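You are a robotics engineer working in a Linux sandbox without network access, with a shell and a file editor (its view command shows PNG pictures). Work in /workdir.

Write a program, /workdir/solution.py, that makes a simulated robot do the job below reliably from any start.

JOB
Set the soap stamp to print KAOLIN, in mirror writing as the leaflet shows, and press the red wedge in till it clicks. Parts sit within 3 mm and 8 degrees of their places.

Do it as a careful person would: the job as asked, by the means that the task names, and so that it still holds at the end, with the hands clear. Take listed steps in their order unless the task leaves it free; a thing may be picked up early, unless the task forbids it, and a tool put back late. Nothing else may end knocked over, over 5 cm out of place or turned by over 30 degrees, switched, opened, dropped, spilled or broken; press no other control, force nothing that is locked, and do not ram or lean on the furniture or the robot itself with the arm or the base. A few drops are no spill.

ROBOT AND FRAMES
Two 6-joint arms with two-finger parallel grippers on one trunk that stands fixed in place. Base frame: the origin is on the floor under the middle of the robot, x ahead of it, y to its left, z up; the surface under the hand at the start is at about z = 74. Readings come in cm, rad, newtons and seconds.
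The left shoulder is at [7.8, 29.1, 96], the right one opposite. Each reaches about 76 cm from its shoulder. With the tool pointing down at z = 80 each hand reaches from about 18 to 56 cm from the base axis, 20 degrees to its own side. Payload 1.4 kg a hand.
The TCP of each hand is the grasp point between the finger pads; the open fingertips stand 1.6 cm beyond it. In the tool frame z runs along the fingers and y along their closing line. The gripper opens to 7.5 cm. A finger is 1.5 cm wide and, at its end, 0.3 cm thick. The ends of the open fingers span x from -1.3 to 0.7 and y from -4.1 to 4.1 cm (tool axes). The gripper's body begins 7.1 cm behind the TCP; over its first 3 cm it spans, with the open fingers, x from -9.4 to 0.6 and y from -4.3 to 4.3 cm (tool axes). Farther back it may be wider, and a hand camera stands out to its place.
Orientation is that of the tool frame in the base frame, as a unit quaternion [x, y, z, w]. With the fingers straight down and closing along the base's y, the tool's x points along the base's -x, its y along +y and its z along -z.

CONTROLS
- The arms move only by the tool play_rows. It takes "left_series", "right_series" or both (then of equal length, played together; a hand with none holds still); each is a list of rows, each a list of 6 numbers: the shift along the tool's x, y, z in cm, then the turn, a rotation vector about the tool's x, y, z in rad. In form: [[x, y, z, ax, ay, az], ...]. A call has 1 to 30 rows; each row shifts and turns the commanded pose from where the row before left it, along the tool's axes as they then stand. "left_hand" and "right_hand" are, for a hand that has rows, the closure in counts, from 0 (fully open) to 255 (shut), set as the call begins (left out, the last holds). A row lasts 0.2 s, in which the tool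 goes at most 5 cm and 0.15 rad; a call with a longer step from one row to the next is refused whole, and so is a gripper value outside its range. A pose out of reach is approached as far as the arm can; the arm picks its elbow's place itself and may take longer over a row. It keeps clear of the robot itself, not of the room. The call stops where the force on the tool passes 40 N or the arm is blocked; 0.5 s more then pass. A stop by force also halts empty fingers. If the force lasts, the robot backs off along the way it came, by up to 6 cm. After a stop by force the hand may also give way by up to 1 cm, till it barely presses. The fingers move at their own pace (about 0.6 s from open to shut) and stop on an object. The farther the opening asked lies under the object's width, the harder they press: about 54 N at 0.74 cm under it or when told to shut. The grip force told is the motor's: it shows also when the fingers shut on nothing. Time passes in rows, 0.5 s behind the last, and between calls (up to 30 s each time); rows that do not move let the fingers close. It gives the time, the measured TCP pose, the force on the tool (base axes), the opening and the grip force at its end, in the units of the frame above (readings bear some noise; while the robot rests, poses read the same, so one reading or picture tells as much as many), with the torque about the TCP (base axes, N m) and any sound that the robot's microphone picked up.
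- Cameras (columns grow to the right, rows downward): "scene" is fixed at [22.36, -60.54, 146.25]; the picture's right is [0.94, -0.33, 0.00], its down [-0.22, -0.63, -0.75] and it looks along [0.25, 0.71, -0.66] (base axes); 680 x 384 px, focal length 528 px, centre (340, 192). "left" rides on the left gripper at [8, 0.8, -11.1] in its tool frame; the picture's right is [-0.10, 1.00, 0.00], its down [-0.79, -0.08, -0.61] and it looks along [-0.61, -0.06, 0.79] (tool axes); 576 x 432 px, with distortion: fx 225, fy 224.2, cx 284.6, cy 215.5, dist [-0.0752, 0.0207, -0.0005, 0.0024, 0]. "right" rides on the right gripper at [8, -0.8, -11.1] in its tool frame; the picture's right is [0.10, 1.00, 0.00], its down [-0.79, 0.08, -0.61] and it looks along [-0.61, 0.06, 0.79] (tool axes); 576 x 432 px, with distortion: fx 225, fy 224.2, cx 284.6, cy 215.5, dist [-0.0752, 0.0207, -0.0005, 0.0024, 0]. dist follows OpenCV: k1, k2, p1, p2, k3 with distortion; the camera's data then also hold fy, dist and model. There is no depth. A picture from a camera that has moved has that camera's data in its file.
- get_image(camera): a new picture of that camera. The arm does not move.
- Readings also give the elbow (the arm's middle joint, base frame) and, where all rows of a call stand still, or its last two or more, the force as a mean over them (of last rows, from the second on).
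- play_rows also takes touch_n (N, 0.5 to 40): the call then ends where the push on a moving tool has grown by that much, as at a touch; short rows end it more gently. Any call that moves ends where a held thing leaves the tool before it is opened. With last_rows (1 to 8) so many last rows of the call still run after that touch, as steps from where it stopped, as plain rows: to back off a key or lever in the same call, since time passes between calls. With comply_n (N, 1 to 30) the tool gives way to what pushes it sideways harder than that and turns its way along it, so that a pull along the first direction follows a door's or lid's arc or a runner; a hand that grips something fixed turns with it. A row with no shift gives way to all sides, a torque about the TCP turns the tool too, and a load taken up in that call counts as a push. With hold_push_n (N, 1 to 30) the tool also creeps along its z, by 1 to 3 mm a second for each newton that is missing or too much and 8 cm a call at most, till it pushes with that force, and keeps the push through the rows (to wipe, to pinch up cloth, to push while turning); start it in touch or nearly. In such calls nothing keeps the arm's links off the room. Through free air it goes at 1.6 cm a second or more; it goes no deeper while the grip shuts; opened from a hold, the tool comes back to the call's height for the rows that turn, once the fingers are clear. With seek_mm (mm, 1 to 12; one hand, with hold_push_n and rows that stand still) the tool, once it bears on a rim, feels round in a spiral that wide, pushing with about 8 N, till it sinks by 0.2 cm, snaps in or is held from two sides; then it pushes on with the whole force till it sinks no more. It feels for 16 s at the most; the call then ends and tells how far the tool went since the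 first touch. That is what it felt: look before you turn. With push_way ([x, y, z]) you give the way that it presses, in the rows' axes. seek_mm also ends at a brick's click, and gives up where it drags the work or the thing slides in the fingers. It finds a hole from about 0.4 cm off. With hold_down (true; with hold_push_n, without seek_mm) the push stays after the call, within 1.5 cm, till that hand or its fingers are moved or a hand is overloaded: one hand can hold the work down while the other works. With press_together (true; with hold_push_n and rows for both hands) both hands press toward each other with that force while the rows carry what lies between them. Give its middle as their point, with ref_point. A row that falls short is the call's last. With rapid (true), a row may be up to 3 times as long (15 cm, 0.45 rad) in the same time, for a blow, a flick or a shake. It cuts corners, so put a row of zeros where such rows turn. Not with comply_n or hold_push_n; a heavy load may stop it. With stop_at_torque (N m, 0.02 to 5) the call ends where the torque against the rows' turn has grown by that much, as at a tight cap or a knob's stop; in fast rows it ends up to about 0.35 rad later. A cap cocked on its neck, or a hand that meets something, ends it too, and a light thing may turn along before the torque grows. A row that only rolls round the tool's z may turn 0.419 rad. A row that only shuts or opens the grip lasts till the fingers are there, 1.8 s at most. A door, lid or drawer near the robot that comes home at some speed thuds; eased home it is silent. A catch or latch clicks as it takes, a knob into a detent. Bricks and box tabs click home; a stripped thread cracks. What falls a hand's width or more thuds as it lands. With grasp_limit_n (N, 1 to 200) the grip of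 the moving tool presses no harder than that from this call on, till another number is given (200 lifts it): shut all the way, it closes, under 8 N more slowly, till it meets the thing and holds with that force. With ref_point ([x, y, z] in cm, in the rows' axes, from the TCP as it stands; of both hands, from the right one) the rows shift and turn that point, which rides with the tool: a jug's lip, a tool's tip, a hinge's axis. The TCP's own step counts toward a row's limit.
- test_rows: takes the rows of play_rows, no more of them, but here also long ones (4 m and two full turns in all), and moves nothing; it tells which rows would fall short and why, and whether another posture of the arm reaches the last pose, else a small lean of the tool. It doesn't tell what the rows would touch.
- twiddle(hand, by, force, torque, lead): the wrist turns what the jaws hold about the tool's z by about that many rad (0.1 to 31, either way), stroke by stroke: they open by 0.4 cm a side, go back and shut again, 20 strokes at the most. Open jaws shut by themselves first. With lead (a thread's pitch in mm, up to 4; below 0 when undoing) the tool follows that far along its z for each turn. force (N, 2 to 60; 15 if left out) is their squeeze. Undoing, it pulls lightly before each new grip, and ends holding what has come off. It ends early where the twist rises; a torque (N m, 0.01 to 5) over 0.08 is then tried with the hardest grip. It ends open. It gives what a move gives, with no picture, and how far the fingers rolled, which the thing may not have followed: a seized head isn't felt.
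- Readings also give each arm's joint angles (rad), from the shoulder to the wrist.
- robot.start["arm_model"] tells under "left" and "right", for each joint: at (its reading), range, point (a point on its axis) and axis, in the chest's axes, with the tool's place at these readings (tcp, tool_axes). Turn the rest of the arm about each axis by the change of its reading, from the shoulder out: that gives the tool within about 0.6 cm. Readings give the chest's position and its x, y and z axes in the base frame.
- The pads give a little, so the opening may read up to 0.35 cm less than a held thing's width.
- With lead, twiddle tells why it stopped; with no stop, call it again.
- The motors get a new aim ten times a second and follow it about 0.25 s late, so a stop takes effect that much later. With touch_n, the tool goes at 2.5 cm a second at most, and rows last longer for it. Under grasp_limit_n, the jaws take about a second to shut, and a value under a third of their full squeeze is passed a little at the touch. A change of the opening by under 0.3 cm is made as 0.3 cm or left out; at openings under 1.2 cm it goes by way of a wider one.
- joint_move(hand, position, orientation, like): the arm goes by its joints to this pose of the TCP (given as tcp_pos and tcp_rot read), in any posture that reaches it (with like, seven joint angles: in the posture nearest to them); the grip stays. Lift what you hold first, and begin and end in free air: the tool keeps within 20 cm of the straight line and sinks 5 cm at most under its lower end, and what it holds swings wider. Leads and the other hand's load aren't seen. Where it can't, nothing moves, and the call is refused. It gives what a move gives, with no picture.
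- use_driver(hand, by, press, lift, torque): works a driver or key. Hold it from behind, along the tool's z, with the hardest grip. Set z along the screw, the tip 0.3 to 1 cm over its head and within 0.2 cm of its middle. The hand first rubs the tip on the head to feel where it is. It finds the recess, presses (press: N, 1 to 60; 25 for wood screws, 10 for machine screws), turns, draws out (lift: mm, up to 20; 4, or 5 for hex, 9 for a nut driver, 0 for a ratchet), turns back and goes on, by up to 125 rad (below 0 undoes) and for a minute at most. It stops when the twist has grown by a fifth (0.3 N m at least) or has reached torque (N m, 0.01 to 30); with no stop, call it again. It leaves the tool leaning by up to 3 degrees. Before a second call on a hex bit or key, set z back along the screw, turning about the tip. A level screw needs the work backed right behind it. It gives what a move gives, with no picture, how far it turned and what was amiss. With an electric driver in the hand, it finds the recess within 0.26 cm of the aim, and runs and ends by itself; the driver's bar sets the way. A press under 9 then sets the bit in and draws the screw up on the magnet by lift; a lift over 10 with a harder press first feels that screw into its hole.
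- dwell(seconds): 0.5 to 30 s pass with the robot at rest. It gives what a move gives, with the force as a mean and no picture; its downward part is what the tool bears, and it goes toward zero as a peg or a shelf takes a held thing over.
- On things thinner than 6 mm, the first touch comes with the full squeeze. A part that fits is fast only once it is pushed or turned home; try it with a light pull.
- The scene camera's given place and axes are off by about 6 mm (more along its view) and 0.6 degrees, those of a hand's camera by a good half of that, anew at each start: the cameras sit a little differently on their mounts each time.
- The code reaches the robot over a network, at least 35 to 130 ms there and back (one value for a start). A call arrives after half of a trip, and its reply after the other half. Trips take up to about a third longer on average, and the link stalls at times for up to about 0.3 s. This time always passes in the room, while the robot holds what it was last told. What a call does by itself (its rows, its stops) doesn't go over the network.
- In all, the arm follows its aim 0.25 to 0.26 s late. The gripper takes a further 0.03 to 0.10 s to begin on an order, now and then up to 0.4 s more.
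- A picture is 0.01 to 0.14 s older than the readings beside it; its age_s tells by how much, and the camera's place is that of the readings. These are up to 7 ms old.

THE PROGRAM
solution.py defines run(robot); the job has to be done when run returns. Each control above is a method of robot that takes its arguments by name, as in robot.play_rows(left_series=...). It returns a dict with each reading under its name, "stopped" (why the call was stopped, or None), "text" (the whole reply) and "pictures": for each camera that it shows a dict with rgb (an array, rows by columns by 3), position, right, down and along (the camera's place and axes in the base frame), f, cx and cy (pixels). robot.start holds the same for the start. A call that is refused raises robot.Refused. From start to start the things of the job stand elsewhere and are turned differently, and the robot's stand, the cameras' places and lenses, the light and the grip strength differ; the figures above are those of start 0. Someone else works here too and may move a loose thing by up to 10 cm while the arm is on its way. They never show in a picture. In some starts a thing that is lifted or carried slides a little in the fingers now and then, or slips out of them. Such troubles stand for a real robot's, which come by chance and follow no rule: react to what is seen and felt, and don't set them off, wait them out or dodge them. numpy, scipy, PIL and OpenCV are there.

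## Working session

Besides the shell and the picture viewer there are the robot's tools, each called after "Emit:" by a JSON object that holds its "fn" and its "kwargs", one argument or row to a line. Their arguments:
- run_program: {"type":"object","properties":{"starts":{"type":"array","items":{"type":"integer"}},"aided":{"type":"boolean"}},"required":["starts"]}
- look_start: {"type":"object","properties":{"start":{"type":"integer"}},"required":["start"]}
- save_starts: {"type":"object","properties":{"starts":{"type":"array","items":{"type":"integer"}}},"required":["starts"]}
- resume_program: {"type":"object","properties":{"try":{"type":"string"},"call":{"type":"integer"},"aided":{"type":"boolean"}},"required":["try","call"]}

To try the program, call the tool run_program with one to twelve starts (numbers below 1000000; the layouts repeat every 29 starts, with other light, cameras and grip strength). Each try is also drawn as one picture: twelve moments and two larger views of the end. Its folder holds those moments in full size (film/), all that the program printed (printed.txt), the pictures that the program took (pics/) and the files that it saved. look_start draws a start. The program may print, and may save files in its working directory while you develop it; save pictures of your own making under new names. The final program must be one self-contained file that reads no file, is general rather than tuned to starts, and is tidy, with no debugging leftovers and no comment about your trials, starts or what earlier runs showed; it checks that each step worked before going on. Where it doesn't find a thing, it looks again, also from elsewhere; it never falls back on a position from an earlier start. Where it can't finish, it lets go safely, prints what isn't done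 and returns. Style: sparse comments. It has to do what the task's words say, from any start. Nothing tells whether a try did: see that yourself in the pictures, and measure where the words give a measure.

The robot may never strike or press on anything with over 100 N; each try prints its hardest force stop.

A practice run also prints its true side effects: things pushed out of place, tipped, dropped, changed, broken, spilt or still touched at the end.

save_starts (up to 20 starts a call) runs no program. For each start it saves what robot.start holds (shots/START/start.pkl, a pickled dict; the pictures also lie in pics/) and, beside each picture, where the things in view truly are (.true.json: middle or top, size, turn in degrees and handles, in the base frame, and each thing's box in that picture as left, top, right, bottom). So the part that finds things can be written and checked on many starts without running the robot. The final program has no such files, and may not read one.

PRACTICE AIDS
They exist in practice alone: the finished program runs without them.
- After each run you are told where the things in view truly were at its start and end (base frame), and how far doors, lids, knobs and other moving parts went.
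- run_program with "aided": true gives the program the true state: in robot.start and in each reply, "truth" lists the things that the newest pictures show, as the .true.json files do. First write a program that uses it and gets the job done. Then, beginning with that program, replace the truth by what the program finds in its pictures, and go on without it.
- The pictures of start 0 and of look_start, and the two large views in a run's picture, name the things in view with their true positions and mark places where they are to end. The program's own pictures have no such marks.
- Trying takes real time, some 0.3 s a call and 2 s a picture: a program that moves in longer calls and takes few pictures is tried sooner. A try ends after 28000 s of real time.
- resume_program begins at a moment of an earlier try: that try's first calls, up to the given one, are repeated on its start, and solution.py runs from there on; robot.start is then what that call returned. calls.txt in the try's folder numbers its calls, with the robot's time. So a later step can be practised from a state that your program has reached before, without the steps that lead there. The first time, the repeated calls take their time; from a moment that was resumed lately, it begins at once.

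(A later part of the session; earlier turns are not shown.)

View /workdir/tmp/a.png

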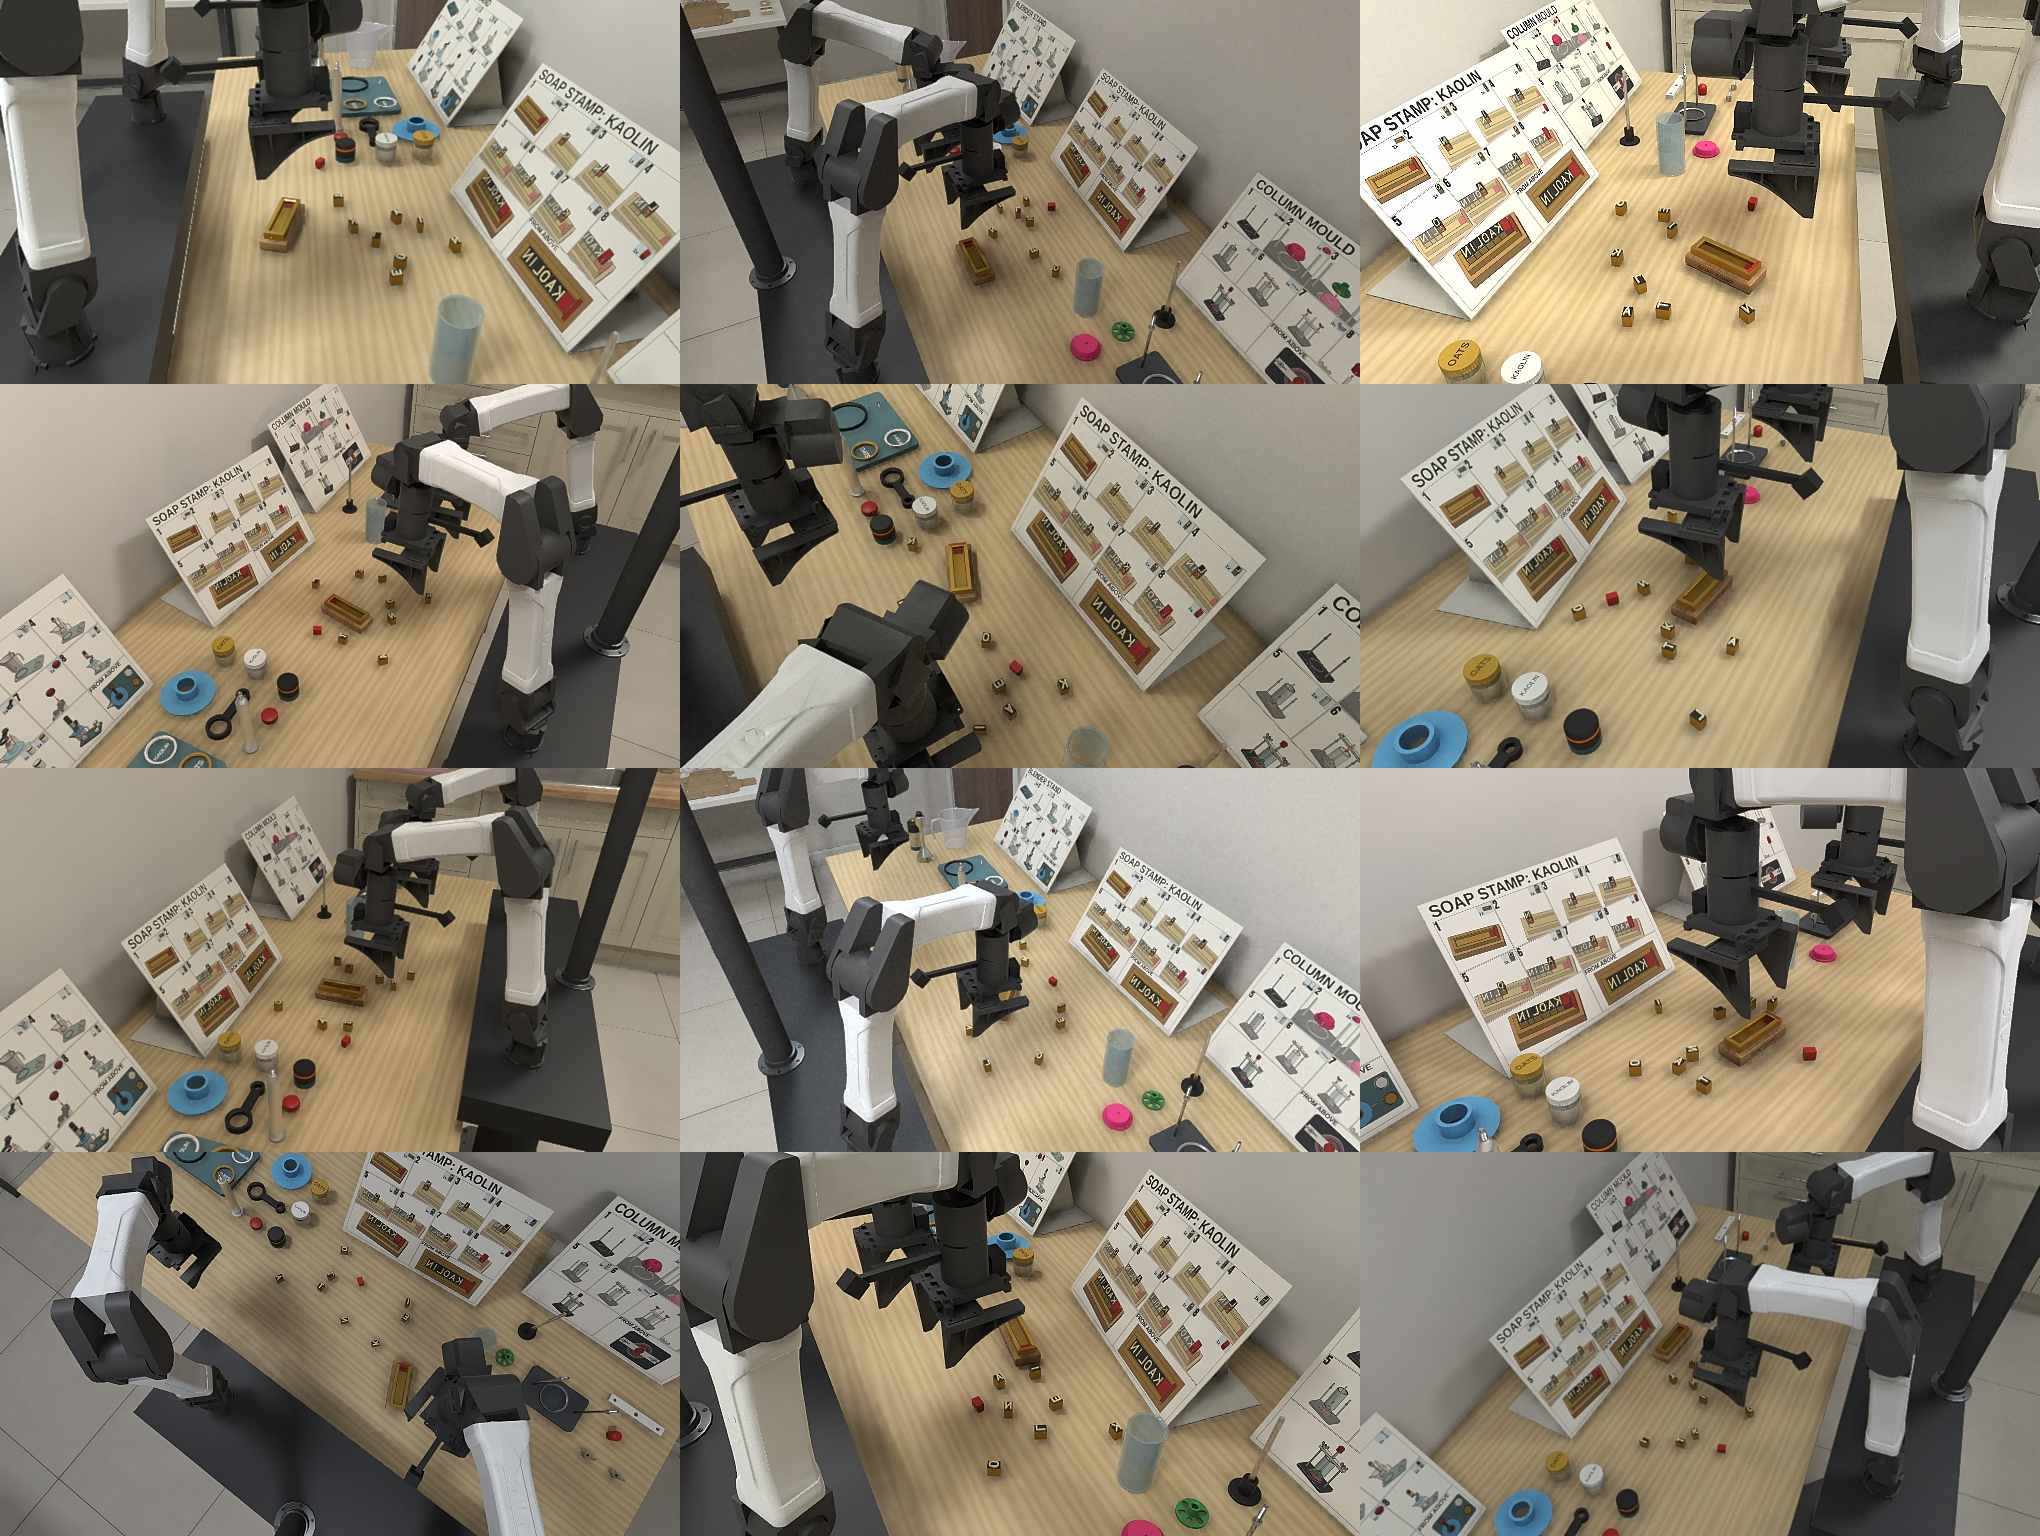

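View /workdir/runs/003_start4/pics/000_right.png

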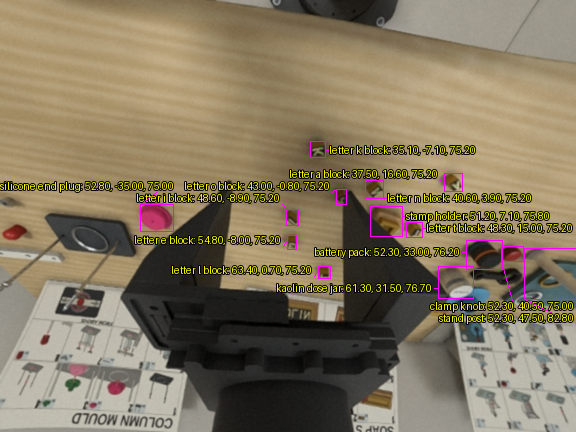

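```bash
cd /workdir; ls -R runs; python3 -c "
import json
for s in range(29):
    T={}
    for c in ['scene','left','right']:
        for t in json.load(open(f'shots/{s}/pics/000_{c}.true.json'))['things']: T[t['name']]=t
    print(s,' | '.join('%s %.0f,%.0f,%.0f'%(n,t['centre'][0],t['centre'][1],t['foot_top_z'][1]) for n,t in sorted(T.items()) if not( 'letter' in n or 'stamp' in n or 'wedge' in n)))
    ks=set()
    for t in T.values(): ks|=set(t)
print(ks)
"
```

```text
runs:
003_start4

runs/003_start4:
pics

runs/003_start4/pics:
000_left.json
000_left.png
000_right.json
000_right.png
000_scene.json
000_scene.png
0 battery pack 47,33,78 | clamp knob 47,40,76 | kaolin dose jar 56,32,80 | mould tube 53,-26,86 | silicone end plug 48,-35,76 | stand post 47,48,92
1 battery pack 47,28,78 | clamp knob 47,36,76 | kaolin dose jar 56,26,80 | mould tube 53,-31,86 | silicone end plug 48,-40,76 | stand post 47,42,92
2 battery pack 47,33,78 | clamp knob 47,40,76 | flower screen 57,-35,76 | kaolin dose jar 56,32,80 | mould tube 53,-26,86 | silicone end plug 48,-35,76
3 battery pack 52,48,78 | clamp knob 52,56,76 | flower screen 62,-20,76 | kaolin dose jar 61,46,80 | mould tube 58,-11,86 | silicone end plug 53,-20,76
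4 battery pack 52,33,78 | clamp knob 52,40,76 | kaolin dose jar 61,32,80 | mould tube 58,-26,86 | silicone end plug 53,-35,76 | stand post 52,48,92
5 battery pack 47,38,78 | clamp knob 47,46,76 | flower screen 57,-30,76 | kaolin dose jar 56,36,80 | mould tube 53,-21,86 | silicone end plug 48,-30,76
6 battery pack 47,38,78 | clamp knob 47,46,76 | kaolin dose jar 56,36,80 | mould tube 53,-21,86 | silicone end plug 48,-30,76 | stand post 47,52,92
7 battery pack 47,38,78 | clamp knob 47,46,76 | kaolin dose jar 56,36,80 | mould tube 53,-21,86 | silicone end plug 48,-30,76 | stand post 47,52,92
8 battery pack 52,33,78 | clamp knob 52,40,76 | holder arm 60,43,75 | mould tube 58,-26,86 | silicone end plug 53,-35,76 | stand post 52,48,92
9 battery pack 47,38,78 | clamp knob 47,46,76 | kaolin dose jar 56,36,80 | mould tube 53,-21,86 | silicone end plug 48,-30,76 | stand post 47,52,92
10 battery pack 47,48,78 | clamp knob 47,56,76 | kaolin dose jar 56,46,80 | mould tube 53,-11,86 | silicone end plug 48,-20,76 | stand post 47,62,92
11 battery pack 47,28,78 | clamp knob 47,36,76 | flower screen 57,-40,76 | kaolin dose jar 56,26,80 | mould tube 53,-31,86 | silicone end plug 48,-40,76
12 battery pack 52,48,78 | clamp knob 52,56,76 | kaolin dose jar 61,46,80 | mould tube 58,-11,86 | silicone end plug 53,-20,76 | stand post 52,62,92
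13 battery pack 47,28,78 | clamp knob 47,36,76 | flower screen 57,-40,76 | holder arm 55,38,75 | mould tube 53,-31,86 | silicone end plug 48,-40,76 | stand post 47,42,92
14 battery pack 52,28,78 | clamp knob 52,36,76 | column mould base 60,-55,91 | kaolin dose jar 61,26,80 | mould tube 58,-31,86 | silicone end plug 53,-40,76 | stand post 52,42,92
15 battery pack 47,38,78 | clamp knob 47,46,76 | kaolin dose jar 56,36,80 | mould tube 53,-21,86 | silicone end plug 48,-30,76 | stand post 47,52,92
16 battery pack 52,33,78 | column mould base 60,-50,91 | flower screen 62,-35,76 | mould tube 58,-26,86 | pull rod 71,-36,92 | silicone end plug 53,-35,76
17 battery pack 47,33,78 | clamp knob 47,40,76 | holder arm 55,43,75 | kaolin dose jar 56,32,80 | mould tube 53,-26,86 | silicone end plug 48,-35,76 | stand post 47,48,92
18 battery pack 47,48,78 | clamp knob 47,56,76 | kaolin dose jar 56,46,80 | mould tube 53,-11,86 | silicone end plug 48,-20,76 | stand post 47,62,92
19 battery pack 47,43,78 | clamp knob 47,50,76 | kaolin dose jar 56,42,80 | mould tube 53,-16,86 | silicone end plug 48,-25,76 | stand post 47,58,92
20 battery pack 47,38,78 | clamp knob 47,46,76 | kaolin dose jar 56,36,80 | mould tube 53,-21,86 | silicone end plug 48,-30,76 | stand post 47,52,92
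21 battery pack 47,43,78 | flower screen 57,-25,76 | kaolin dose jar 56,42,80 | mould tube 53,-16,86 | pull rod 66,-26,92 | silicone end plug 48,-25,76
22 battery pack 47,33,78 | clamp knob 47,40,76 | kaolin dose jar 56,32,80 | mould tube 53,-26,86 | silicone end plug 48,-35,76 | stand post 47,48,92
23 battery pack 47,28,78 | clamp knob 47,36,76 | kaolin dose jar 56,26,80 | mould tube 53,-31,86 | oats dose jar 65,26,80 | stand post 47,42,92
24 battery pack 52,38,78 | clamp knob 52,46,76 | flower screen 62,-30,76 | kaolin dose jar 61,36,80 | mould tube 58,-21,86 | silicone end plug 53,-30,76
25 battery pack 47,33,78 | clamp knob 47,40,76 | flower screen 57,-35,76 | kaolin dose jar 56,32,80 | mould tube 53,-26,86 | silicone end plug 48,-35,76
26 battery pack 47,38,78 | column mould base 55,-45,91 | flower screen 57,-30,76 | mould tube 53,-21,86 | pull rod 66,-31,92 | silicone end plug 48,-30,76
27 battery pack 52,43,78 | mould tube 58,-16,86 | silicone end plug 53,-25,76
28 battery pack 47,38,78 | clamp knob 47,46,76 | kaolin dose jar 56,36,80 | mould tube 53,-21,86 | silicone end plug 48,-30,76 | stand post 47,52,92
{'yaw', 'size', 'centre', 'tilt', 'box', 'name', 'foot_top_z'}
```

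```bash
mkdir -p /workdir/dev; cd /workdir; cat > dev/kin0.py <<'EOF'
import numpy as np, pickle
from scipy.spatial.transform import Rotation as Rot
def fk(m,q):
    T=np.eye(4)
    for i in range(7):
        ax=np.array(m['axis'][i],float)
        if not ax.any(): continue
        ax/=np.linalg.norm(ax)
        R=Rot.from_rotvec(ax*(q[i]-m['at'][i])).as_matrix(); p=np.array(m['point'][i])
        A=np.eye(4);A[:3,:3]=R;A[:3,3]=p-R@p
        T=T@A
    E=np.eye(4);E[:3,:3]=np.array(m['tool_axes']).T;E[:3,3]=m['tcp']
    T=T@E;T[2,3]+=96
    return T
def pts(m,q):
    T=np.eye(4);o=[]
    for i in range(7):
        ax=np.array(m['axis'][i],float)
        if not ax.any(): continue
        ax/=np.linalg.norm(ax);p=np.array(m['point'][i])
        o.append((T[:3,:3]@p+T[:3,3],T[:3,:3]@ax))
        R=Rot.from_rotvec(ax*(q[i]-m['at'][i])).as_matrix()
        A=np.eye(4);A[:3,:3]=R;A[:3,3]=p-R@p
        T=T@A
    return o
if __name__=='__main__':
    np.set_printoptions(precision=3,suppress=True)
    for s in (0,7):
        d=pickle.load(open(f'shots/{s}/start.pkl','rb'))
        for h in ('left','right'):
            m=d['arm_model'][h]
            q=[0,0,0,np.pi/2,np.pi/2,np.pi/2,0]
            print(h,fk(m,q))
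            for p,a in pts(m,q): print(p,a)
EOF
python3 dev/kin0.py
```

```text
left [[ -1.     -0.     -0.     28.103]
 [ -0.      1.     -0.     29.996]
 [  0.     -0.     -1.    104.37 ]
 [  0.      0.      0.      1.   ]]
[ 6.   30.   -4.09] [ 0.  0. -1.]
[ 8.    29.995  0.   ] [-0.  1.  0.]
[ 8.003 29.996 26.405] [-0.  1. -0.]
[32.497 30.002 32.396] [-0.  1.  0.]
[36.446 30.001 24.993] [ 1.  0. -0.]
[32.498 30.001 21.466] [0. 0. 1.]
right [[ -1.     -0.      0.     28.101]
 [ -0.      1.     -0.    -30.006]
 [  0.     -0.     -1.    104.374]
 [  0.      0.      0.      1.   ]]
[  6.   -30.    -4.09] [0. 0. 1.]
[  8.004 -29.995   0.   ] [-0.  1.  0.]
[  7.998 -30.002  26.4  ] [-0.  1.  0.]
[ 32.495 -29.997  32.397] [-0.  1. -0.]
[ 36.451 -29.994  24.995] [-1. -0.  0.]
[ 32.505 -29.998  21.466] [ 0. -0. -1.]
left [[ -1.     -0.      0.     28.098]
 [  0.      1.     -0.     30.   ]
 [ -0.      0.     -1.    104.372]
 [  0.      0.      0.      1.   ]]
[ 6.   30.   -4.09] [ 0.  0. -1.]
[ 7.999 29.993 -0.   ] [0. 1. 0.]
[ 7.995 30.    26.395] [ 0.  1. -0.]
[32.493 29.993 32.402] [0. 1. 0.]
[36.451 29.995 24.999] [ 1. -0.  0.]
[32.5   30.004 21.472] [-0.  0.  1.]
right [[ -1.      0.     -0.     28.099]
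 [  0.      1.      0.    -29.996]
 [  0.      0.     -1.    104.37 ]
 [  0.      0.      0.      1.   ]]
[  6.   -30.    -4.09] [0. 0. 1.]
[  8.    -29.996   0.   ] [-0.  1.  0.]
[  7.997 -30.001  26.403] [-0.  1. -0.]
[ 32.502 -29.995  32.399] [-0.  1. -0.]
[ 36.454 -29.998  24.993] [-1. -0.  0.]
[ 32.504 -29.996  21.468] [-0.  0. -1.]
```

```bash
cd /workdir; cat > dev/xlib.py <<'EOF'
import numpy as np, pickle, cv2, time
from scipy.spatial.transform import Rotation as Rot
np.set_printoptions(precision=3,suppress=True,linewidth=150)
def pose(p,R):
    T=np.eye(4);T[:3,:3]=R;T[:3,3]=p;return T
def rv(v): return Rot.from_rotvec(v).as_matrix()
def down(yaw=0,tilt=0):
    return rv([0,0,np.radians(yaw)])@np.diag([-1.,1,-1])@rv([0,-np.radians(tilt),0])
class X:
    def __init__(s,robot):
        s.r=robot;s.last=robot.start;s.log=[]
        s.cmd={h:s.meas(h) for h in('left','right')}
    def meas(s,h): return pose(s.last[h+'_tcp_pos'],Rot.from_quat(s.last[h+'_tcp_rot']).as_matrix())
    def rows(s,A,B,step=3,astep=.12):
        d=B[:3,3]-A[:3,3];w=Rot.from_matrix(A[:3,:3].T@B[:3,:3]).as_rotvec()
        n=int(max(1,np.ceil(np.linalg.norm(d)/step),np.ceil(np.linalg.norm(w)/astep)))
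        return [[*map(float,(A[:3,:3]@rv(w*i/n)).T@d/n),*map(float,w/n)] for i in range(n)]
    def go(s,h,T,step=3,base='meas',hand=None,**k):
        A=s.meas(h) if base=='meas' else s.cmd[h]
        rows=s.rows(A,T,step)
        if hand is not None:k[h+'_hand']=hand
        s.last=s.r.play_rows(**{h+'_series':rows},**k);s.cmd[h]=T
        M=s.meas(h)
        print(h,'t',s.last['time_s'],'err',M[:3,3]-T[:3,3],np.degrees(Rot.from_matrix(M[:3,:3]@T[:3,:3].T).as_rotvec()),'F',s.last[h+'_wrist_force'],'w',s.last[h+'_gripper_width'],s.last['stopped'],list(s.last.get('pictures',{})))
        return s.last
    def pic(s,c,tag=''):
        r=s.r.get_image(camera=c);s.log.append((tag,c,dict(r)));return r
    def save(s): pickle.dump(s.log,open('log.pkl','wb'))
EOF
cat > dev/e1.py <<'EOF'
def run(robot):
    x=X(robot)
    x.go('right',pose([25,-30,98],down(0)))
    print(x.last['text'])
    r=x.pic('left');print(r['text'],r.keys())
    x.go('left',pose([32,5.8,86],down(0)));x.pic('left')
    x.go('left',pose([32,5.8,82],down(0)));x.pic('left')
    x.go('left',pose([32,5.8,82],down(0)));
    for i in range(3):
        r=robot.play_rows(left_series=[[0]*6]);print(r['left_tcp_pos'],r['left_tcp_rot'])
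    for i in range(10):
        r=robot.play_rows(left_series=[[0.1,0,0,0,0,0]]);print(r['left_tcp_pos'],r['left_tcp_rot'])
    for i in range(10):
        r=robot.play_rows(left_series=[[-0.1,0,0,0,0,0]]);print(r['left_tcp_pos'],r['left_tcp_rot'])
    x.last=r
    x.go('left',pose([28.2,3,81],down(-90)));x.pic('left')
    x.go('left',pose([28.2,8,81],down(-90)));x.pic('left')
    x.go('left',pose([44,-1,83],down(-40,10)));x.pic('left')
    x.go('left',pose([50,-7,80],down(-40,25)));x.pic('left')
    x.go('left',pose([50,-7,80],down(-40,25)),hand=255);x.pic('left')
    x.go('left',pose([60,3,92],down(0,35)),hand=0);x.pic('left');x.pic('scene')
    x.save()
EOF
cat dev/xlib.py dev/e1.py > solution.py
```

```text
(no output)
```

Emit:
{"fn": "run_program", "kwargs": {
  "starts": [0],
  "aided": true
}}

```text
start 0: the program ran to its end; ended at 35 s after 43 calls; force stops 0; side effects: none; picture: runs/004_start0/film.png
truly, at the start (base frame, cm): stamp holder middle [28.2, 5.8, 75.8], turned -178.0 degrees; letter n block middle [47.7, 13.8, 75.2], turned -176.0 degrees; letter i block middle [42.6, -1.1, 75.2], turned 41.0 degrees; letter l block middle [48.8, -2.5, 75.2], turned -149.0 degrees; letter o block middle [61.5, 3.4, 75.2], turned -46.0 degrees; letter a block middle [48.0, 24.5, 75.2], turned 64.0 degrees; letter k block middle [38.5, -9.1, 75.2], turned -153.0 degrees; lock wedge middle [49.0, -11.5, 75.0], turned -163.0 degrees; letter t block middle [43.3, 15.0, 75.2], turned -90.0 degrees; letter e block middle [49.8, -8.0, 75.2], turned -90.0 degrees; battery pack middle [47.3, 33.0, 76.2], turned -90.0 degrees; mould tube middle [53.3, -26.0, 80.0], turned -90.0 degrees; kaolin dose jar middle [56.3, 31.5, 76.7], turned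 -90.0 degrees; clamp knob middle [47.3, 40.5, 75.0], turned -90.0 degrees; stand post middle [47.3, 47.5, 82.8], turned -90.0 degrees; silicone end plug middle [47.8, -35.0, 75.0], turned -90.0 degrees
truly, at the end (base frame, cm): stamp holder middle [28.2, 5.8, 75.8], turned -178.0 degrees; letter n block middle [47.7, 13.8, 75.2], turned -176.0 degrees; letter i block middle [42.6, -1.1, 75.2], turned 41.0 degrees; letter l block middle [48.8, -2.5, 75.2], turned -149.0 degrees; letter o block middle [61.5, 3.4, 75.2], turned -46.0 degrees; letter a block middle [48.0, 24.5, 75.2], turned 64.0 degrees; letter k block middle [38.5, -9.1, 75.2], turned -153.0 degrees; lock wedge middle [49.0, -11.5, 75.0], turned -163.0 degrees; letter e block middle [49.8, -8.0, 75.2], turned -90.0 degrees; letter t block middle [43.3, 15.0, 75.2], turned -90.0 degrees; soap stamp leaflet middle [78.7, -4.8, 87.3], turned -96.0 degrees; mould tube middle [53.3, -26.0, 80.0], turned -90.0 degrees; kaolin dose jar middle [56.3, 31.5, 76.7], turned -90.0 degrees; oats dose jar middle [64.8, 31.5, 76.7], turned -90.0 degrees; silicone end plug middle [47.8, -35.0, 75.0], turned -90.0 degrees; battery pack middle [47.3, 33.0, 76.2], turned -90.0 degrees
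21.89]
right_tcp_pos: [25.04, -29.62, 98.12]
right_tcp_rot: [0.016, 1.0, 0.0, -0.009]
right_wrist_force: [1.6, 0.3, 0.5]
right_torque: [0.04, 0.02, -0.07]
right_gripper_width: 7.49
right_grasp_force: 0.1
right_joint angles: [0.009, -0.127, 0.0, 1.944, 1.342, 1.571, 0.04]
right_elbow: [4.6, -30.0, 122.21]
right joints allow a turn about the tool's z of: [2.269, -2.269]
chest position: [-0.0, -0.0, 96.0]
chest axes: [[1.0, 0.0, 0.0], [0.0, 1.0, 0.0], [0.0, 0.0, 1.0]]
taken dict_keys(['stopped', 'text', 'taken', 'truth', 'pictures'])
left t 4.1 err [-0.26  0.27  0.53] [-0.573  0.458 -0.573] F [-0.9, 1.2, 1.5] w 7.49 None []
left t 5.2 err [ 0.41 -0.1   0.3 ] [-0.229 -0.229  0.229] F [0.9, 1.1, 1.9] w 7.49 None []
left t 6.1 err [ 0.25 -0.2  -0.05] [-0.229 -0.458  0.344] F [-0.2, 0.5, 0.9] w 7.49 None []
[32.22, 5.6, 81.94] [-0.002, 1.0, -0.002, 0.004]
[32.22, 5.6, 81.93] [-0.002, 1.0, -0.002, 0.004]
[32.21, 5.6, 81.93] [-0.002, 1.0, -0.001, 0.004]
[32.17, 5.59, 81.86] [-0.003, 1.0, -0.002, 0.004]
[32.17, 5.58, 81.85] [-0.003, 1.0, -0.002, 0.004]
[31.96, 5.52, 81.77] [-0.002, 1.0, 0.0, 0.003]
[31.86, 5.58, 81.7] [-0.003, 1.0, 0.0, 0.002]
[31.84, 5.58, 81.69] [-0.003, 1.0, 0.0, 0.002]
[31.59, 5.67, 81.53] [-0.002, 1.0, 0.003, -0.001]
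[31.58, 5.67, 81.52] [-0.002, 1.0, 0.003, -0.001]
[31.39, 5.68, 81.38] [-0.002, 1.0, 0.003, -0.002]
[31.18, 5.68, 81.28] [-0.003, 1.0, 0.005, -0.004]
[31.16, 5.68, 81.27] [-0.003, 1.0, 0.005, -0.004]
[31.15, 5.68, 81.26] [-0.003, 1.0, 0.005, -0.004]
[31.15, 5.7, 81.25] [-0.003, 1.0, 0.005, -0.004]
[31.14, 5.71, 81.25] [-0.003, 1.0, 0.005, -0.004]
[31.14, 5.72, 81.25] [-0.003, 1.0, 0.005, -0.004]
[31.15, 5.75, 81.24] [-0.003, 1.0, 0.005, -0.005]
[31.17, 5.79, 81.24] [-0.003, 1.0, 0.005, -0.004]
[31.22, 5.83, 81.25] [-0.003, 1.0, 0.005, -0.004]
[31.37, 5.69, 81.31] [-0.004, 1.0, 0.004, -0.002]
[31.41, 5.68, 81.33] [-0.004, 1.0, 0.003, -0.002]
[31.56, 5.64, 81.42] [-0.004, 1.0, 0.003, 0.0]
left t 27.1 err [ 0.18  0.09 -0.47] [0.892 0.568 2.514] F [2.0, -1.2, -0.6] w 7.49 None []
left t 28.2 err [-0.28  0.05 -0.12] [ 0.81   0.486 -1.135] F [1.4, -1.6, -0.4] w 7.49 None []
left t 30.4 err [ 0.86 -0.94  1.54] [-2.109 -3.668 -4.059] F [-2.4, 2.6, -0.2] w 7.49 None []
left t 31.7 err [-1.12  1.23 -0.56] [1.925 3.344 1.851] F [-4.7, 2.8, -0.1] w 7.49 None []
left t 33.1 err [ 0.32 -0.2   0.27] [-1.093 -0.44   1.405] F [-2.8, 2.6, 0.2] w 0.0 None []
left t 35.1 err [-0.93 -2.15 -1.19] [-0.878 -0.816 -7.128] F [-4.0, 1.3, 0.4] w 7.49 None []
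```

```bash
cd /workdir; ls runs/004_start0 runs/004_start0/pics; head -30 runs/004_start0/printed.txt; head -5 runs/004_start0/calls.txt; cat > dev/mont.py <<'EOF'
import sys,cv2,numpy as np
def mont(ims,cols,path,scale=1):
    ims=[cv2.resize(i,None,fx=scale,fy=scale,interpolation=cv2.INTER_CUBIC) if scale!=1 else i for i in ims]
    h=max(i.shape[0] for i in ims);w=max(i.shape[1] for i in ims)
    rows=-(-len(ims)//cols);o=np.zeros((rows*h,cols*w,3),np.uint8)
    for k,i in enumerate(ims):
        if i.ndim==2:i=np.dstack([i]*3)
        o[k//cols*h:k//cols*h+i.shape[0],k%cols*w:k%cols*w+i.shape[1]]=i
    cv2.imwrite(path,o)
if __name__=='__main__':
    mont([cv2.imread(f) for f in sys.argv[3:]],int(sys.argv[1]),'/workdir/tmp/a.png',float(sys.argv[2]))
EOF
python3 dev/mont.py 3 1 $(ls runs/004_start0/pics/*left.png | tail -9)
```

```text
runs/004_start0:
calls.txt
film
film.png
log.pkl
pics
printed.txt
solution.py

runs/004_start0/pics:
000_left.json
000_left.png
000_right.json
000_right.png
000_scene.json
000_scene.png
002_left.json
002_left.png
004_left.json
004_left.png
007_left.json
007_left.png
037_left.json
037_left.png
039_left.json
039_left.png
041_left.json
041_left.png
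043_left.json
043_left.png
046_left.json
046_left.png
048_left.json
048_left.png
049_scene.json
049_scene.png
right t 2.2 err [0.04 0.38 0.12] [ 0.     1.031 -1.833] F [1.6, 0.3, 0.5] w 7.49 None []
time_s: 2.2
left_tcp_pos: [30.03, 14.51, 99.62]
left_tcp_rot: [0.002, 1.0, -0.007, -0.002]
left_wrist_force: [0.9, -0.3, -0.1]
left_torque: [0.0, 0.01, -0.01]
left_gripper_width: 7.49
left_grasp_force: 0.0
left_joint angles: [0.492, 0.195, 0.0, 1.546, 1.396, 1.557, 0.487]
left_elbow: [12.28, 26.62, 121.89]
right_tcp_pos: [25.04, -29.62, 98.12]
right_tcp_rot: [0.016, 1.0, 0.0, -0.009]
right_wrist_force: [1.6, 0.3, 0.5]
right_torque: [0.04, 0.02, -0.07]
right_gripper_width: 7.49
right_grasp_force: 0.1
right_joint angles: [0.009, -0.127, 0.0, 1.944, 1.342, 1.571, 0.04]
right_elbow: [4.6, -30.0, 122.21]
right joints allow a turn about the tool's z of: [2.269, -2.269]
chest position: [-0.0, -0.0, 96.0]
chest axes: [[1.0, 0.0, 0.0], [0.0, 1.0, 0.0], [0.0, 0.0, 1.0]]
taken dict_keys(['stopped', 'text', 'taken', 'truth', 'pictures'])
left t 4.1 err [-0.26  0.27  0.53] [-0.573  0.458 -0.573] F [-0.9, 1.2, 1.5] w 7.49 None []
left t 5.2 err [ 0.41 -0.1   0.3 ] [-0.229 -0.229  0.229] F [0.9, 1.1, 1.9] w 7.49 None []
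left t 6.1 err [ 0.25 -0.2  -0.05] [-0.229 -0.458  0.344] F [-0.2, 0.5, 0.9] w 7.49 None []
[32.22, 5.6, 81.94] [-0.002, 1.0, -0.002, 0.004]
[32.22, 5.6, 81.93] [-0.002, 1.0, -0.002, 0.004]
[32.21, 5.6, 81.93] [-0.002, 1.0, -0.001, 0.004]
[32.17, 5.59, 81.86] [-0.003, 1.0, -0.002, 0.004]
[32.17, 5.58, 81.85] [-0.003, 1.0, -0.002, 0.004]
1 2.2 s play_rows
2 2.2 s get_image
3 4.1 s play_rows
4 4.2 s get_image
5 5.2 s play_rows
```

View /workdir/tmp/a.png

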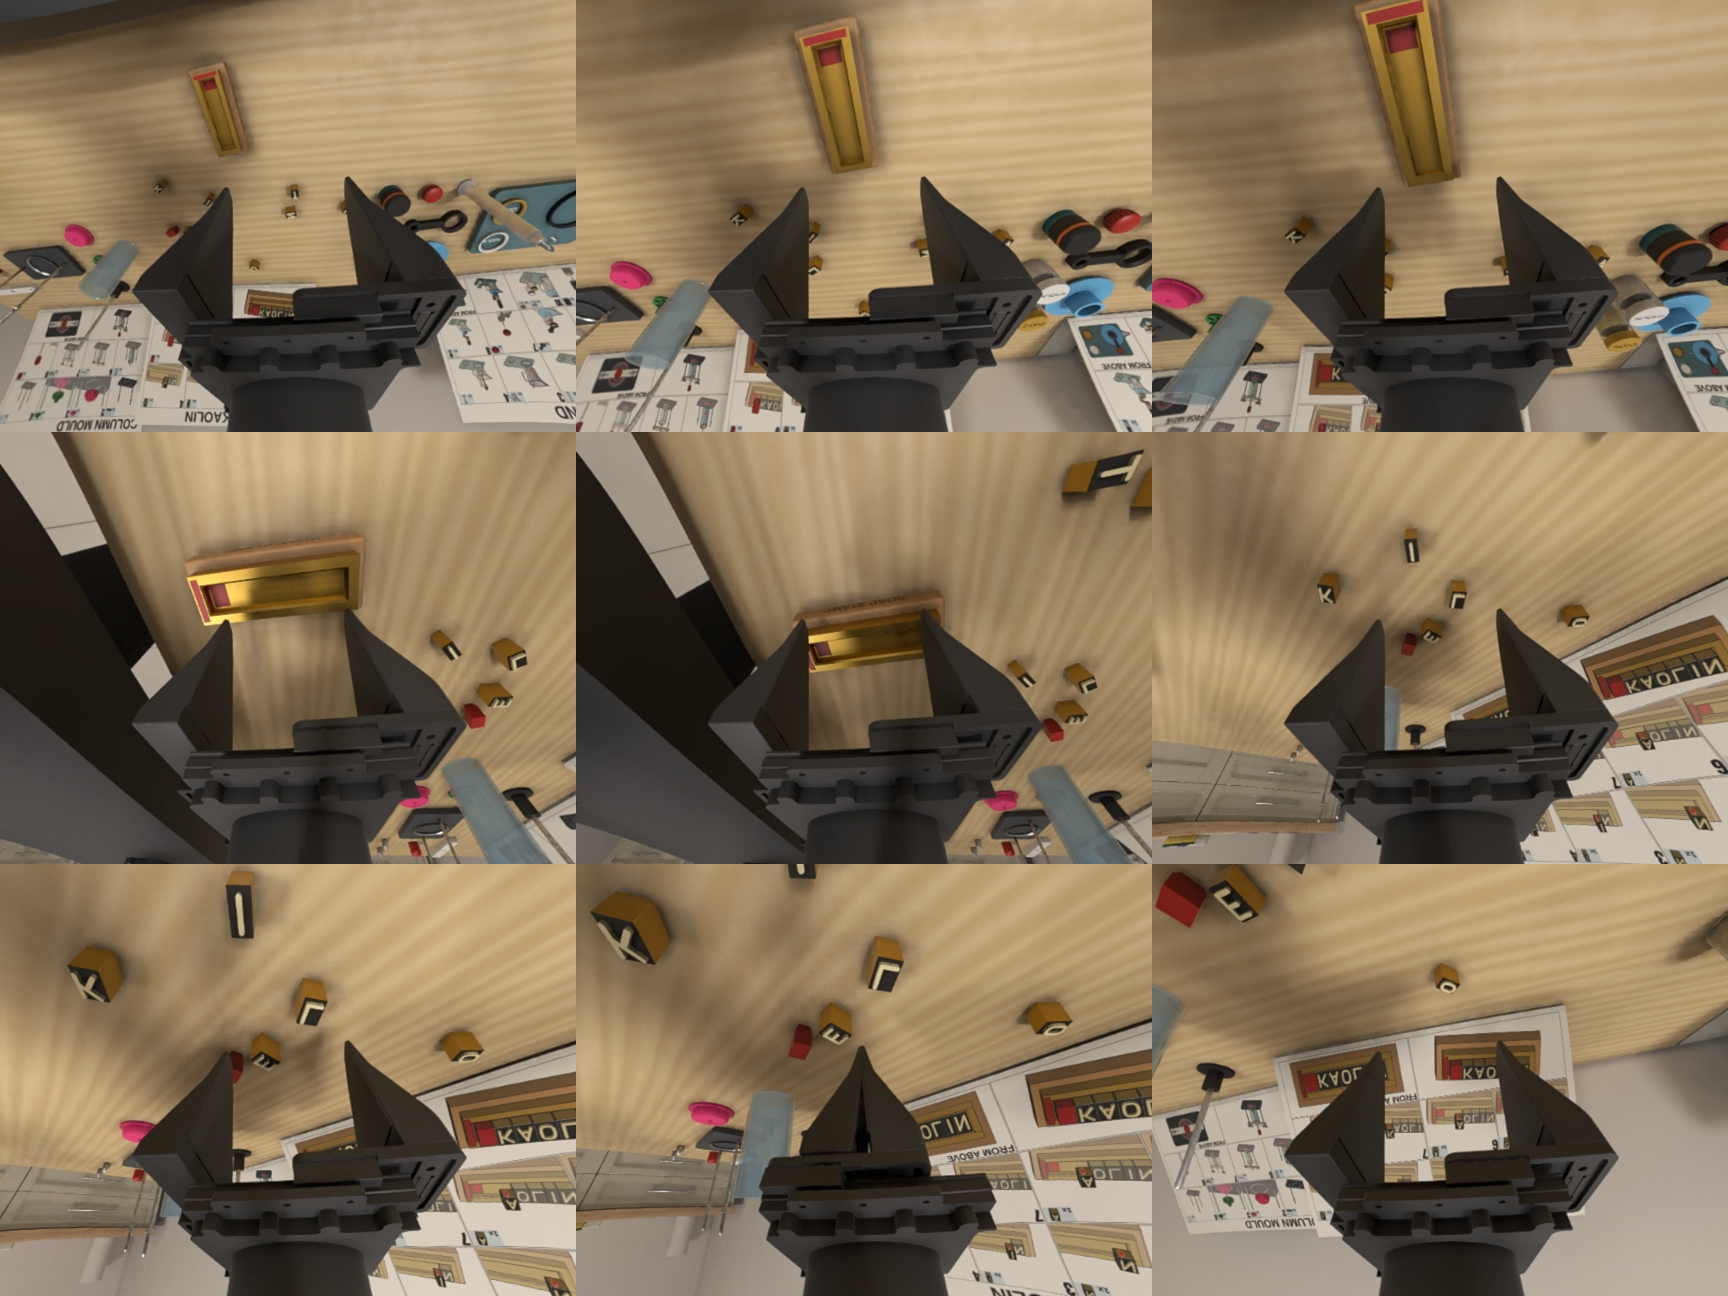

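```bash
cd /workdir; python3 -c "
import sys;sys.path.insert(0,'dev')
from mont import *
P='runs/004_start0/pics/'
a=cv2.imread(P+'037_left.png')[90:210,175:375]
b=cv2.imread(P+'039_left.png')[140:260,195:395]
c=cv2.imread(P+'007_left.png')[0:200,180:330];c=np.rot90(c)[10:130]
d=cv2.imread(P+'048_left.png')[0:120,0:200]
e=cv2.imread(P+'046_left.png')[60:210,200:350]
f=cv2.imread(P+'046_left.png')[0:120,0:200]
mont([a,b,c,d,e[15:135],f],2,'tmp/a.png',4)
"
```

```text
(no output)
```

View /workdir/tmp/a.png

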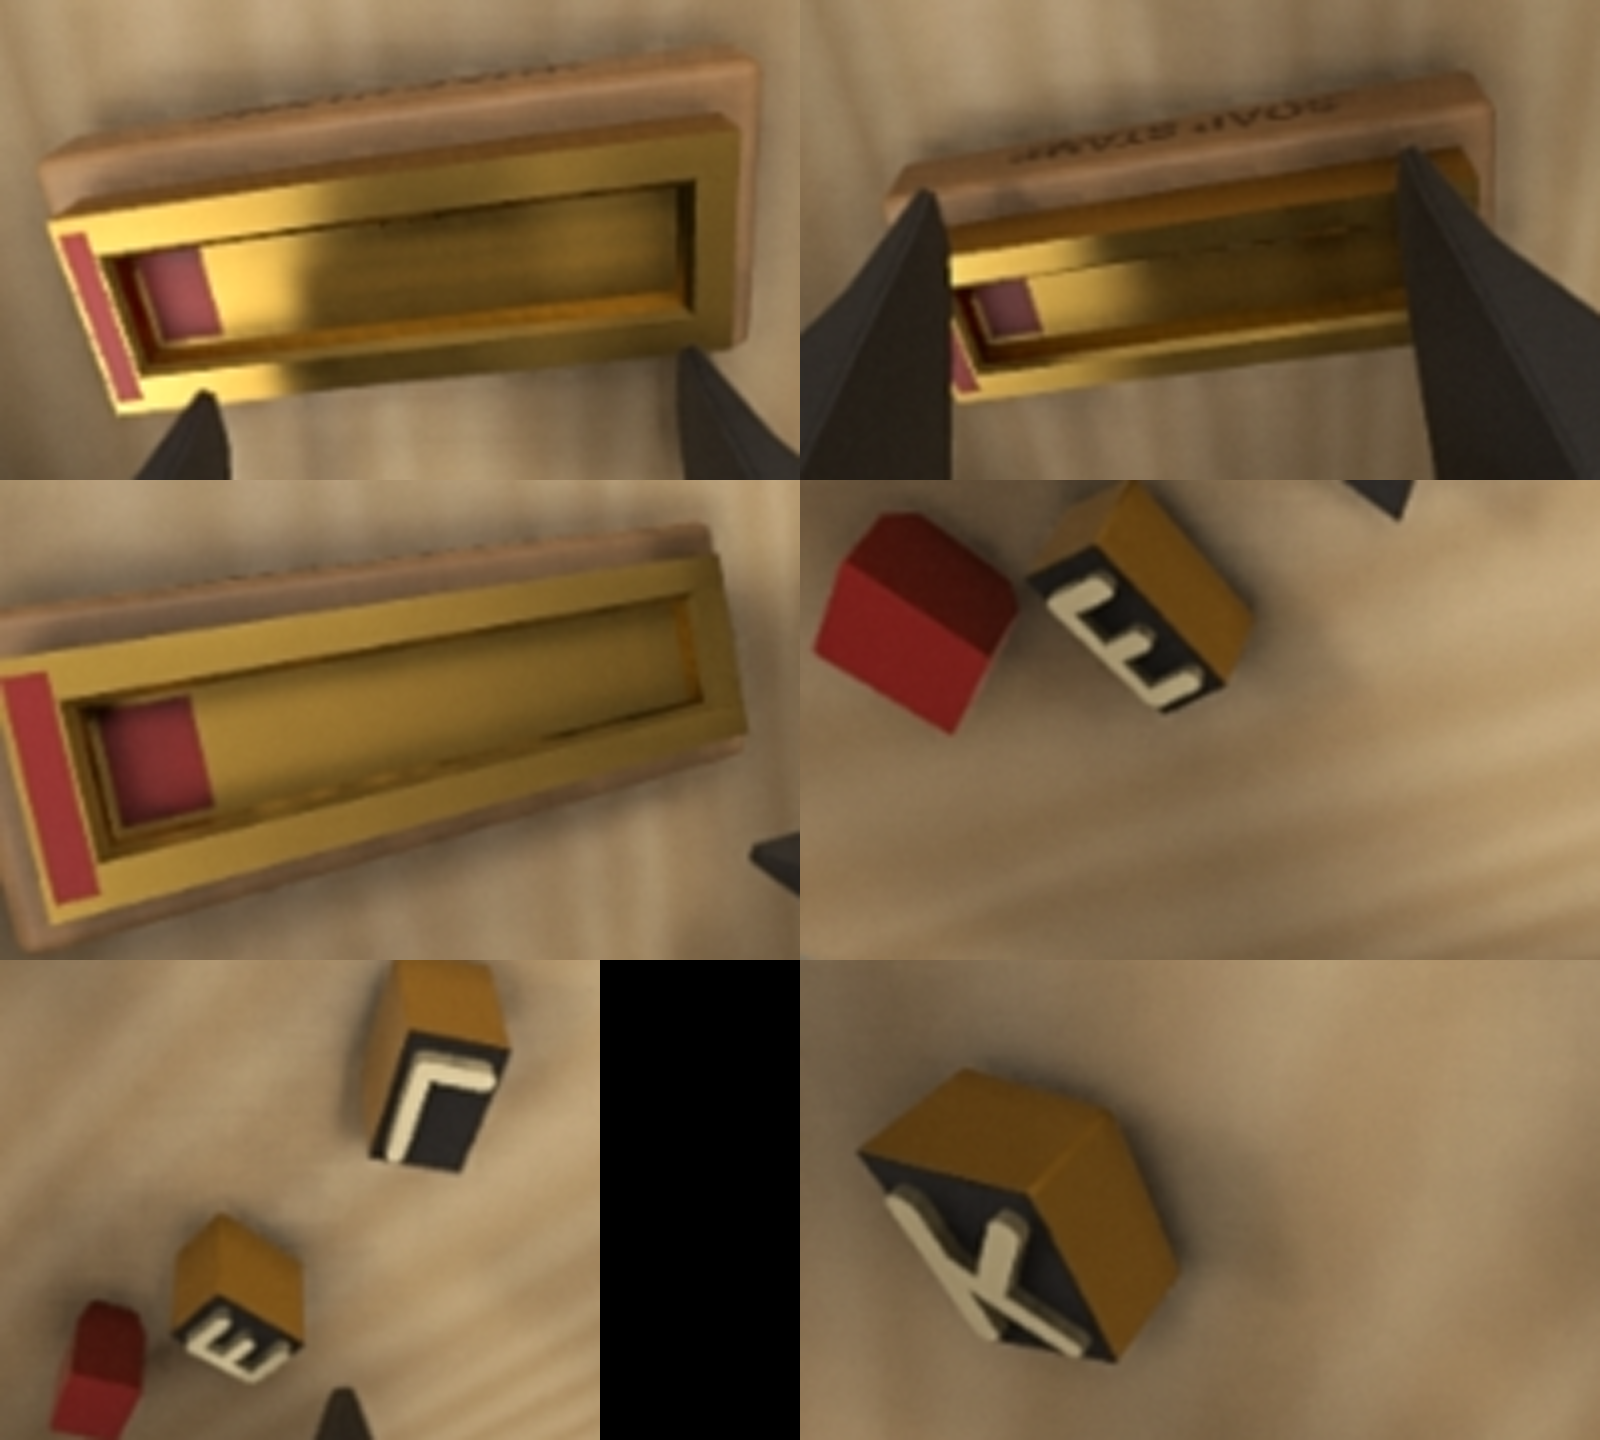

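```bash
cd /workdir; cat > dev/xlib.py <<'EOF'
import numpy as np, pickle, cv2, time
from scipy.spatial.transform import Rotation as Rot
np.set_printoptions(precision=3,suppress=True,linewidth=170)
def pose(p,R):
    T=np.eye(4);T[:3,:3]=R;T[:3,3]=p;return T
def rv(v): return Rot.from_rotvec(v).as_matrix()
def down(yaw=0,tilt=0):
    return rv([0,0,np.radians(yaw)])@np.diag([-1.,1,-1])@rv([0,-np.radians(tilt),0])
BASE={'left':np.array([6.,30,96]),'right':np.array([6.,-30,96])}
L1,L2,A2=26.4,np.hypot(24.5,6),np.arctan2(6,24.5)
LO=np.array([-2.5,-1.53,0.3,-1.53,-1.53,-2.05]);HI=np.array([2.5,2.05,3.05,1.53,1.53,2.05])
def fk(h,q):
    Rz=rv([0,0,q[0]]);a=q[1]+q[2]-A2
    P=np.array([2+L1*np.sin(q[1])+L2*np.sin(a),0,L1*np.cos(q[1])+L2*np.cos(a)])
    R=rv([0,q[1]+q[2]+q[3],0]);W=P+7.405*R[:,2]
    R=R@rv([q[4],0,0])@rv([0,0,q[5]])
    return pose(BASE[h]+Rz@(W+R@[4.4,0,16.62]),Rz@R)
def ik(h,T):
    R=T[:3,:3];W=T[:3,3]-R@[4.4,0,16.62]-BASE[h]
    az=np.arctan2(W[1],W[0]);Rz=rv([0,0,-az]);R=Rz@R;W=Rz@W
    p=np.arctan2(R[0,2],R[2,2])%(2*np.pi);y=-np.arcsin(R[1,2]);ro=np.arctan2(R[1,0],R[1,1])
    r,z=W[0]-7.405*np.sin(p)-2,W[2]-7.405*np.cos(p)
    c=(r*r+z*z-L1*L1-L2*L2)/(2*L1*L2)
    if abs(c)>1:return None
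    e=np.arccos(c);s=np.arctan2(r,z)-np.arctan2(L2*np.sin(e),L1+L2*c)
    return np.array([az,s,e+A2,p-s-e-A2,y,ro])
def ok(q,m=0): return q is not None and (q>LO+m).all() and (q<HI-m).all()
def qread(h,r):
    j=r[h+'_joint angles'];s=-1 if h=='left' else 1
    return np.array([s*j[0],j[1],j[3],j[4],s*(j[5]-np.pi/2),s*j[6]])
def camT(p): return pose(p['position'],np.array([p['right'],p['down'],p['along']]).T)
class X:
    def __init__(s,robot):
        s.r=robot;s.last=robot.start;s.log=[];s.moves=[]
        s.cmd={h:s.meas(h) for h in('left','right')}
    def meas(s,h): return pose(s.last[h+'_tcp_pos'],Rot.from_quat(s.last[h+'_tcp_rot']).as_matrix())
    def rows(s,A,B,step=3,astep=.12):
        d=B[:3,3]-A[:3,3];w=Rot.from_matrix(A[:3,:3].T@B[:3,:3]).as_rotvec()
        n=int(max(1,np.ceil(np.linalg.norm(d)/step),np.ceil(np.linalg.norm(w)/astep)))
        return [[*map(float,(A[:3,:3]@rv(w*i/n)).T@d/n),*map(float,w/n)] for i in range(n)]
    def go(s,h,T,step=3,hand=None,quiet=False,tail=0,**k):
        Ts=T if isinstance(T,list) else [T]
        rows=[];A=s.cmd[h]
        for T in Ts: rows+=s.rows(A,T,step);A=T
        rows+=[[0]*6]*tail
        if hand is not None:k[h+'_hand']=hand
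        while rows:
            s.last=s.r.play_rows(**{h+'_series':rows[:30]},**k);rows=rows[30:]
        s.cmd[h]=T
        M=s.meas(h);q=ik(h,T)
        s.moves.append((h,T,{a:b for a,b in s.last.items() if a not in('truth','pictures')}))
        if not quiet:print(h,'t',s.last['time_s'],'err',M[:3,3]-T[:3,3],'dq',None if q is None else (1000*(qread(h,s.last)-q)).round(),'F',s.last[h+'_wrist_force'],'w',s.last[h+'_gripper_width'],s.last['stopped'])
        return s.last
    def pic(s,c,tag=''):
        r=s.r.get_image(camera=c);s.log.append(dict(tag=tag,cam=c,pic=r['pictures'][c],truth=r.get('truth'),state={a:b for a,b in s.last.items() if a not in('truth','pictures')},cmd=dict(s.cmd)));return r
    def save(s): pickle.dump(dict(pics=s.log,moves=s.moves),open('log.pkl','wb'))
EOF
python3 - <<'EOF'
import sys;sys.path.insert(0,'dev')
from xlib import *
d=pickle.load(open('shots/0/start.pkl','rb'))
for h in ('left','right'):
    T=pose(d[h+'_tcp_pos'],Rot.from_quat(d[h+'_tcp_rot']).as_matrix())
    q=qread(h,d);print(q,ik(h,T),fk(h,q)[:3,3],T[:3,3])
    print(np.linalg.inv(T)@camT(d['pictures'][h]))
print(down(0,20))
EOF
```

```text
[-0.492  0.195  1.546  1.396  0.014 -0.489] [-0.492  0.195  1.547  1.396  0.014 -0.488] [30.038 14.512 99.651] [30.01 14.51 99.62]
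[[ -0.1    -0.787  -0.608   7.987]
 [  0.995  -0.08   -0.06    0.693]
 [ -0.002  -0.611   0.791 -11.049]
 [  0.      0.      0.      1.   ]]
[ 0.73   0.204  1.571  1.358 -0.011  0.719] [ 0.73   0.205  1.57   1.359 -0.009  0.718] [25.894 -8.067 98.739] [25.92 -8.08 98.73]
[[  0.095  -0.788  -0.608   8.072]
 [  0.996   0.074   0.06   -0.881]
 [ -0.002  -0.611   0.792 -11.032]
 [  0.      0.      0.      1.   ]]
[[-0.94   0.     0.342]
 [ 0.     1.     0.   ]
 [-0.342  0.    -0.94 ]]
```

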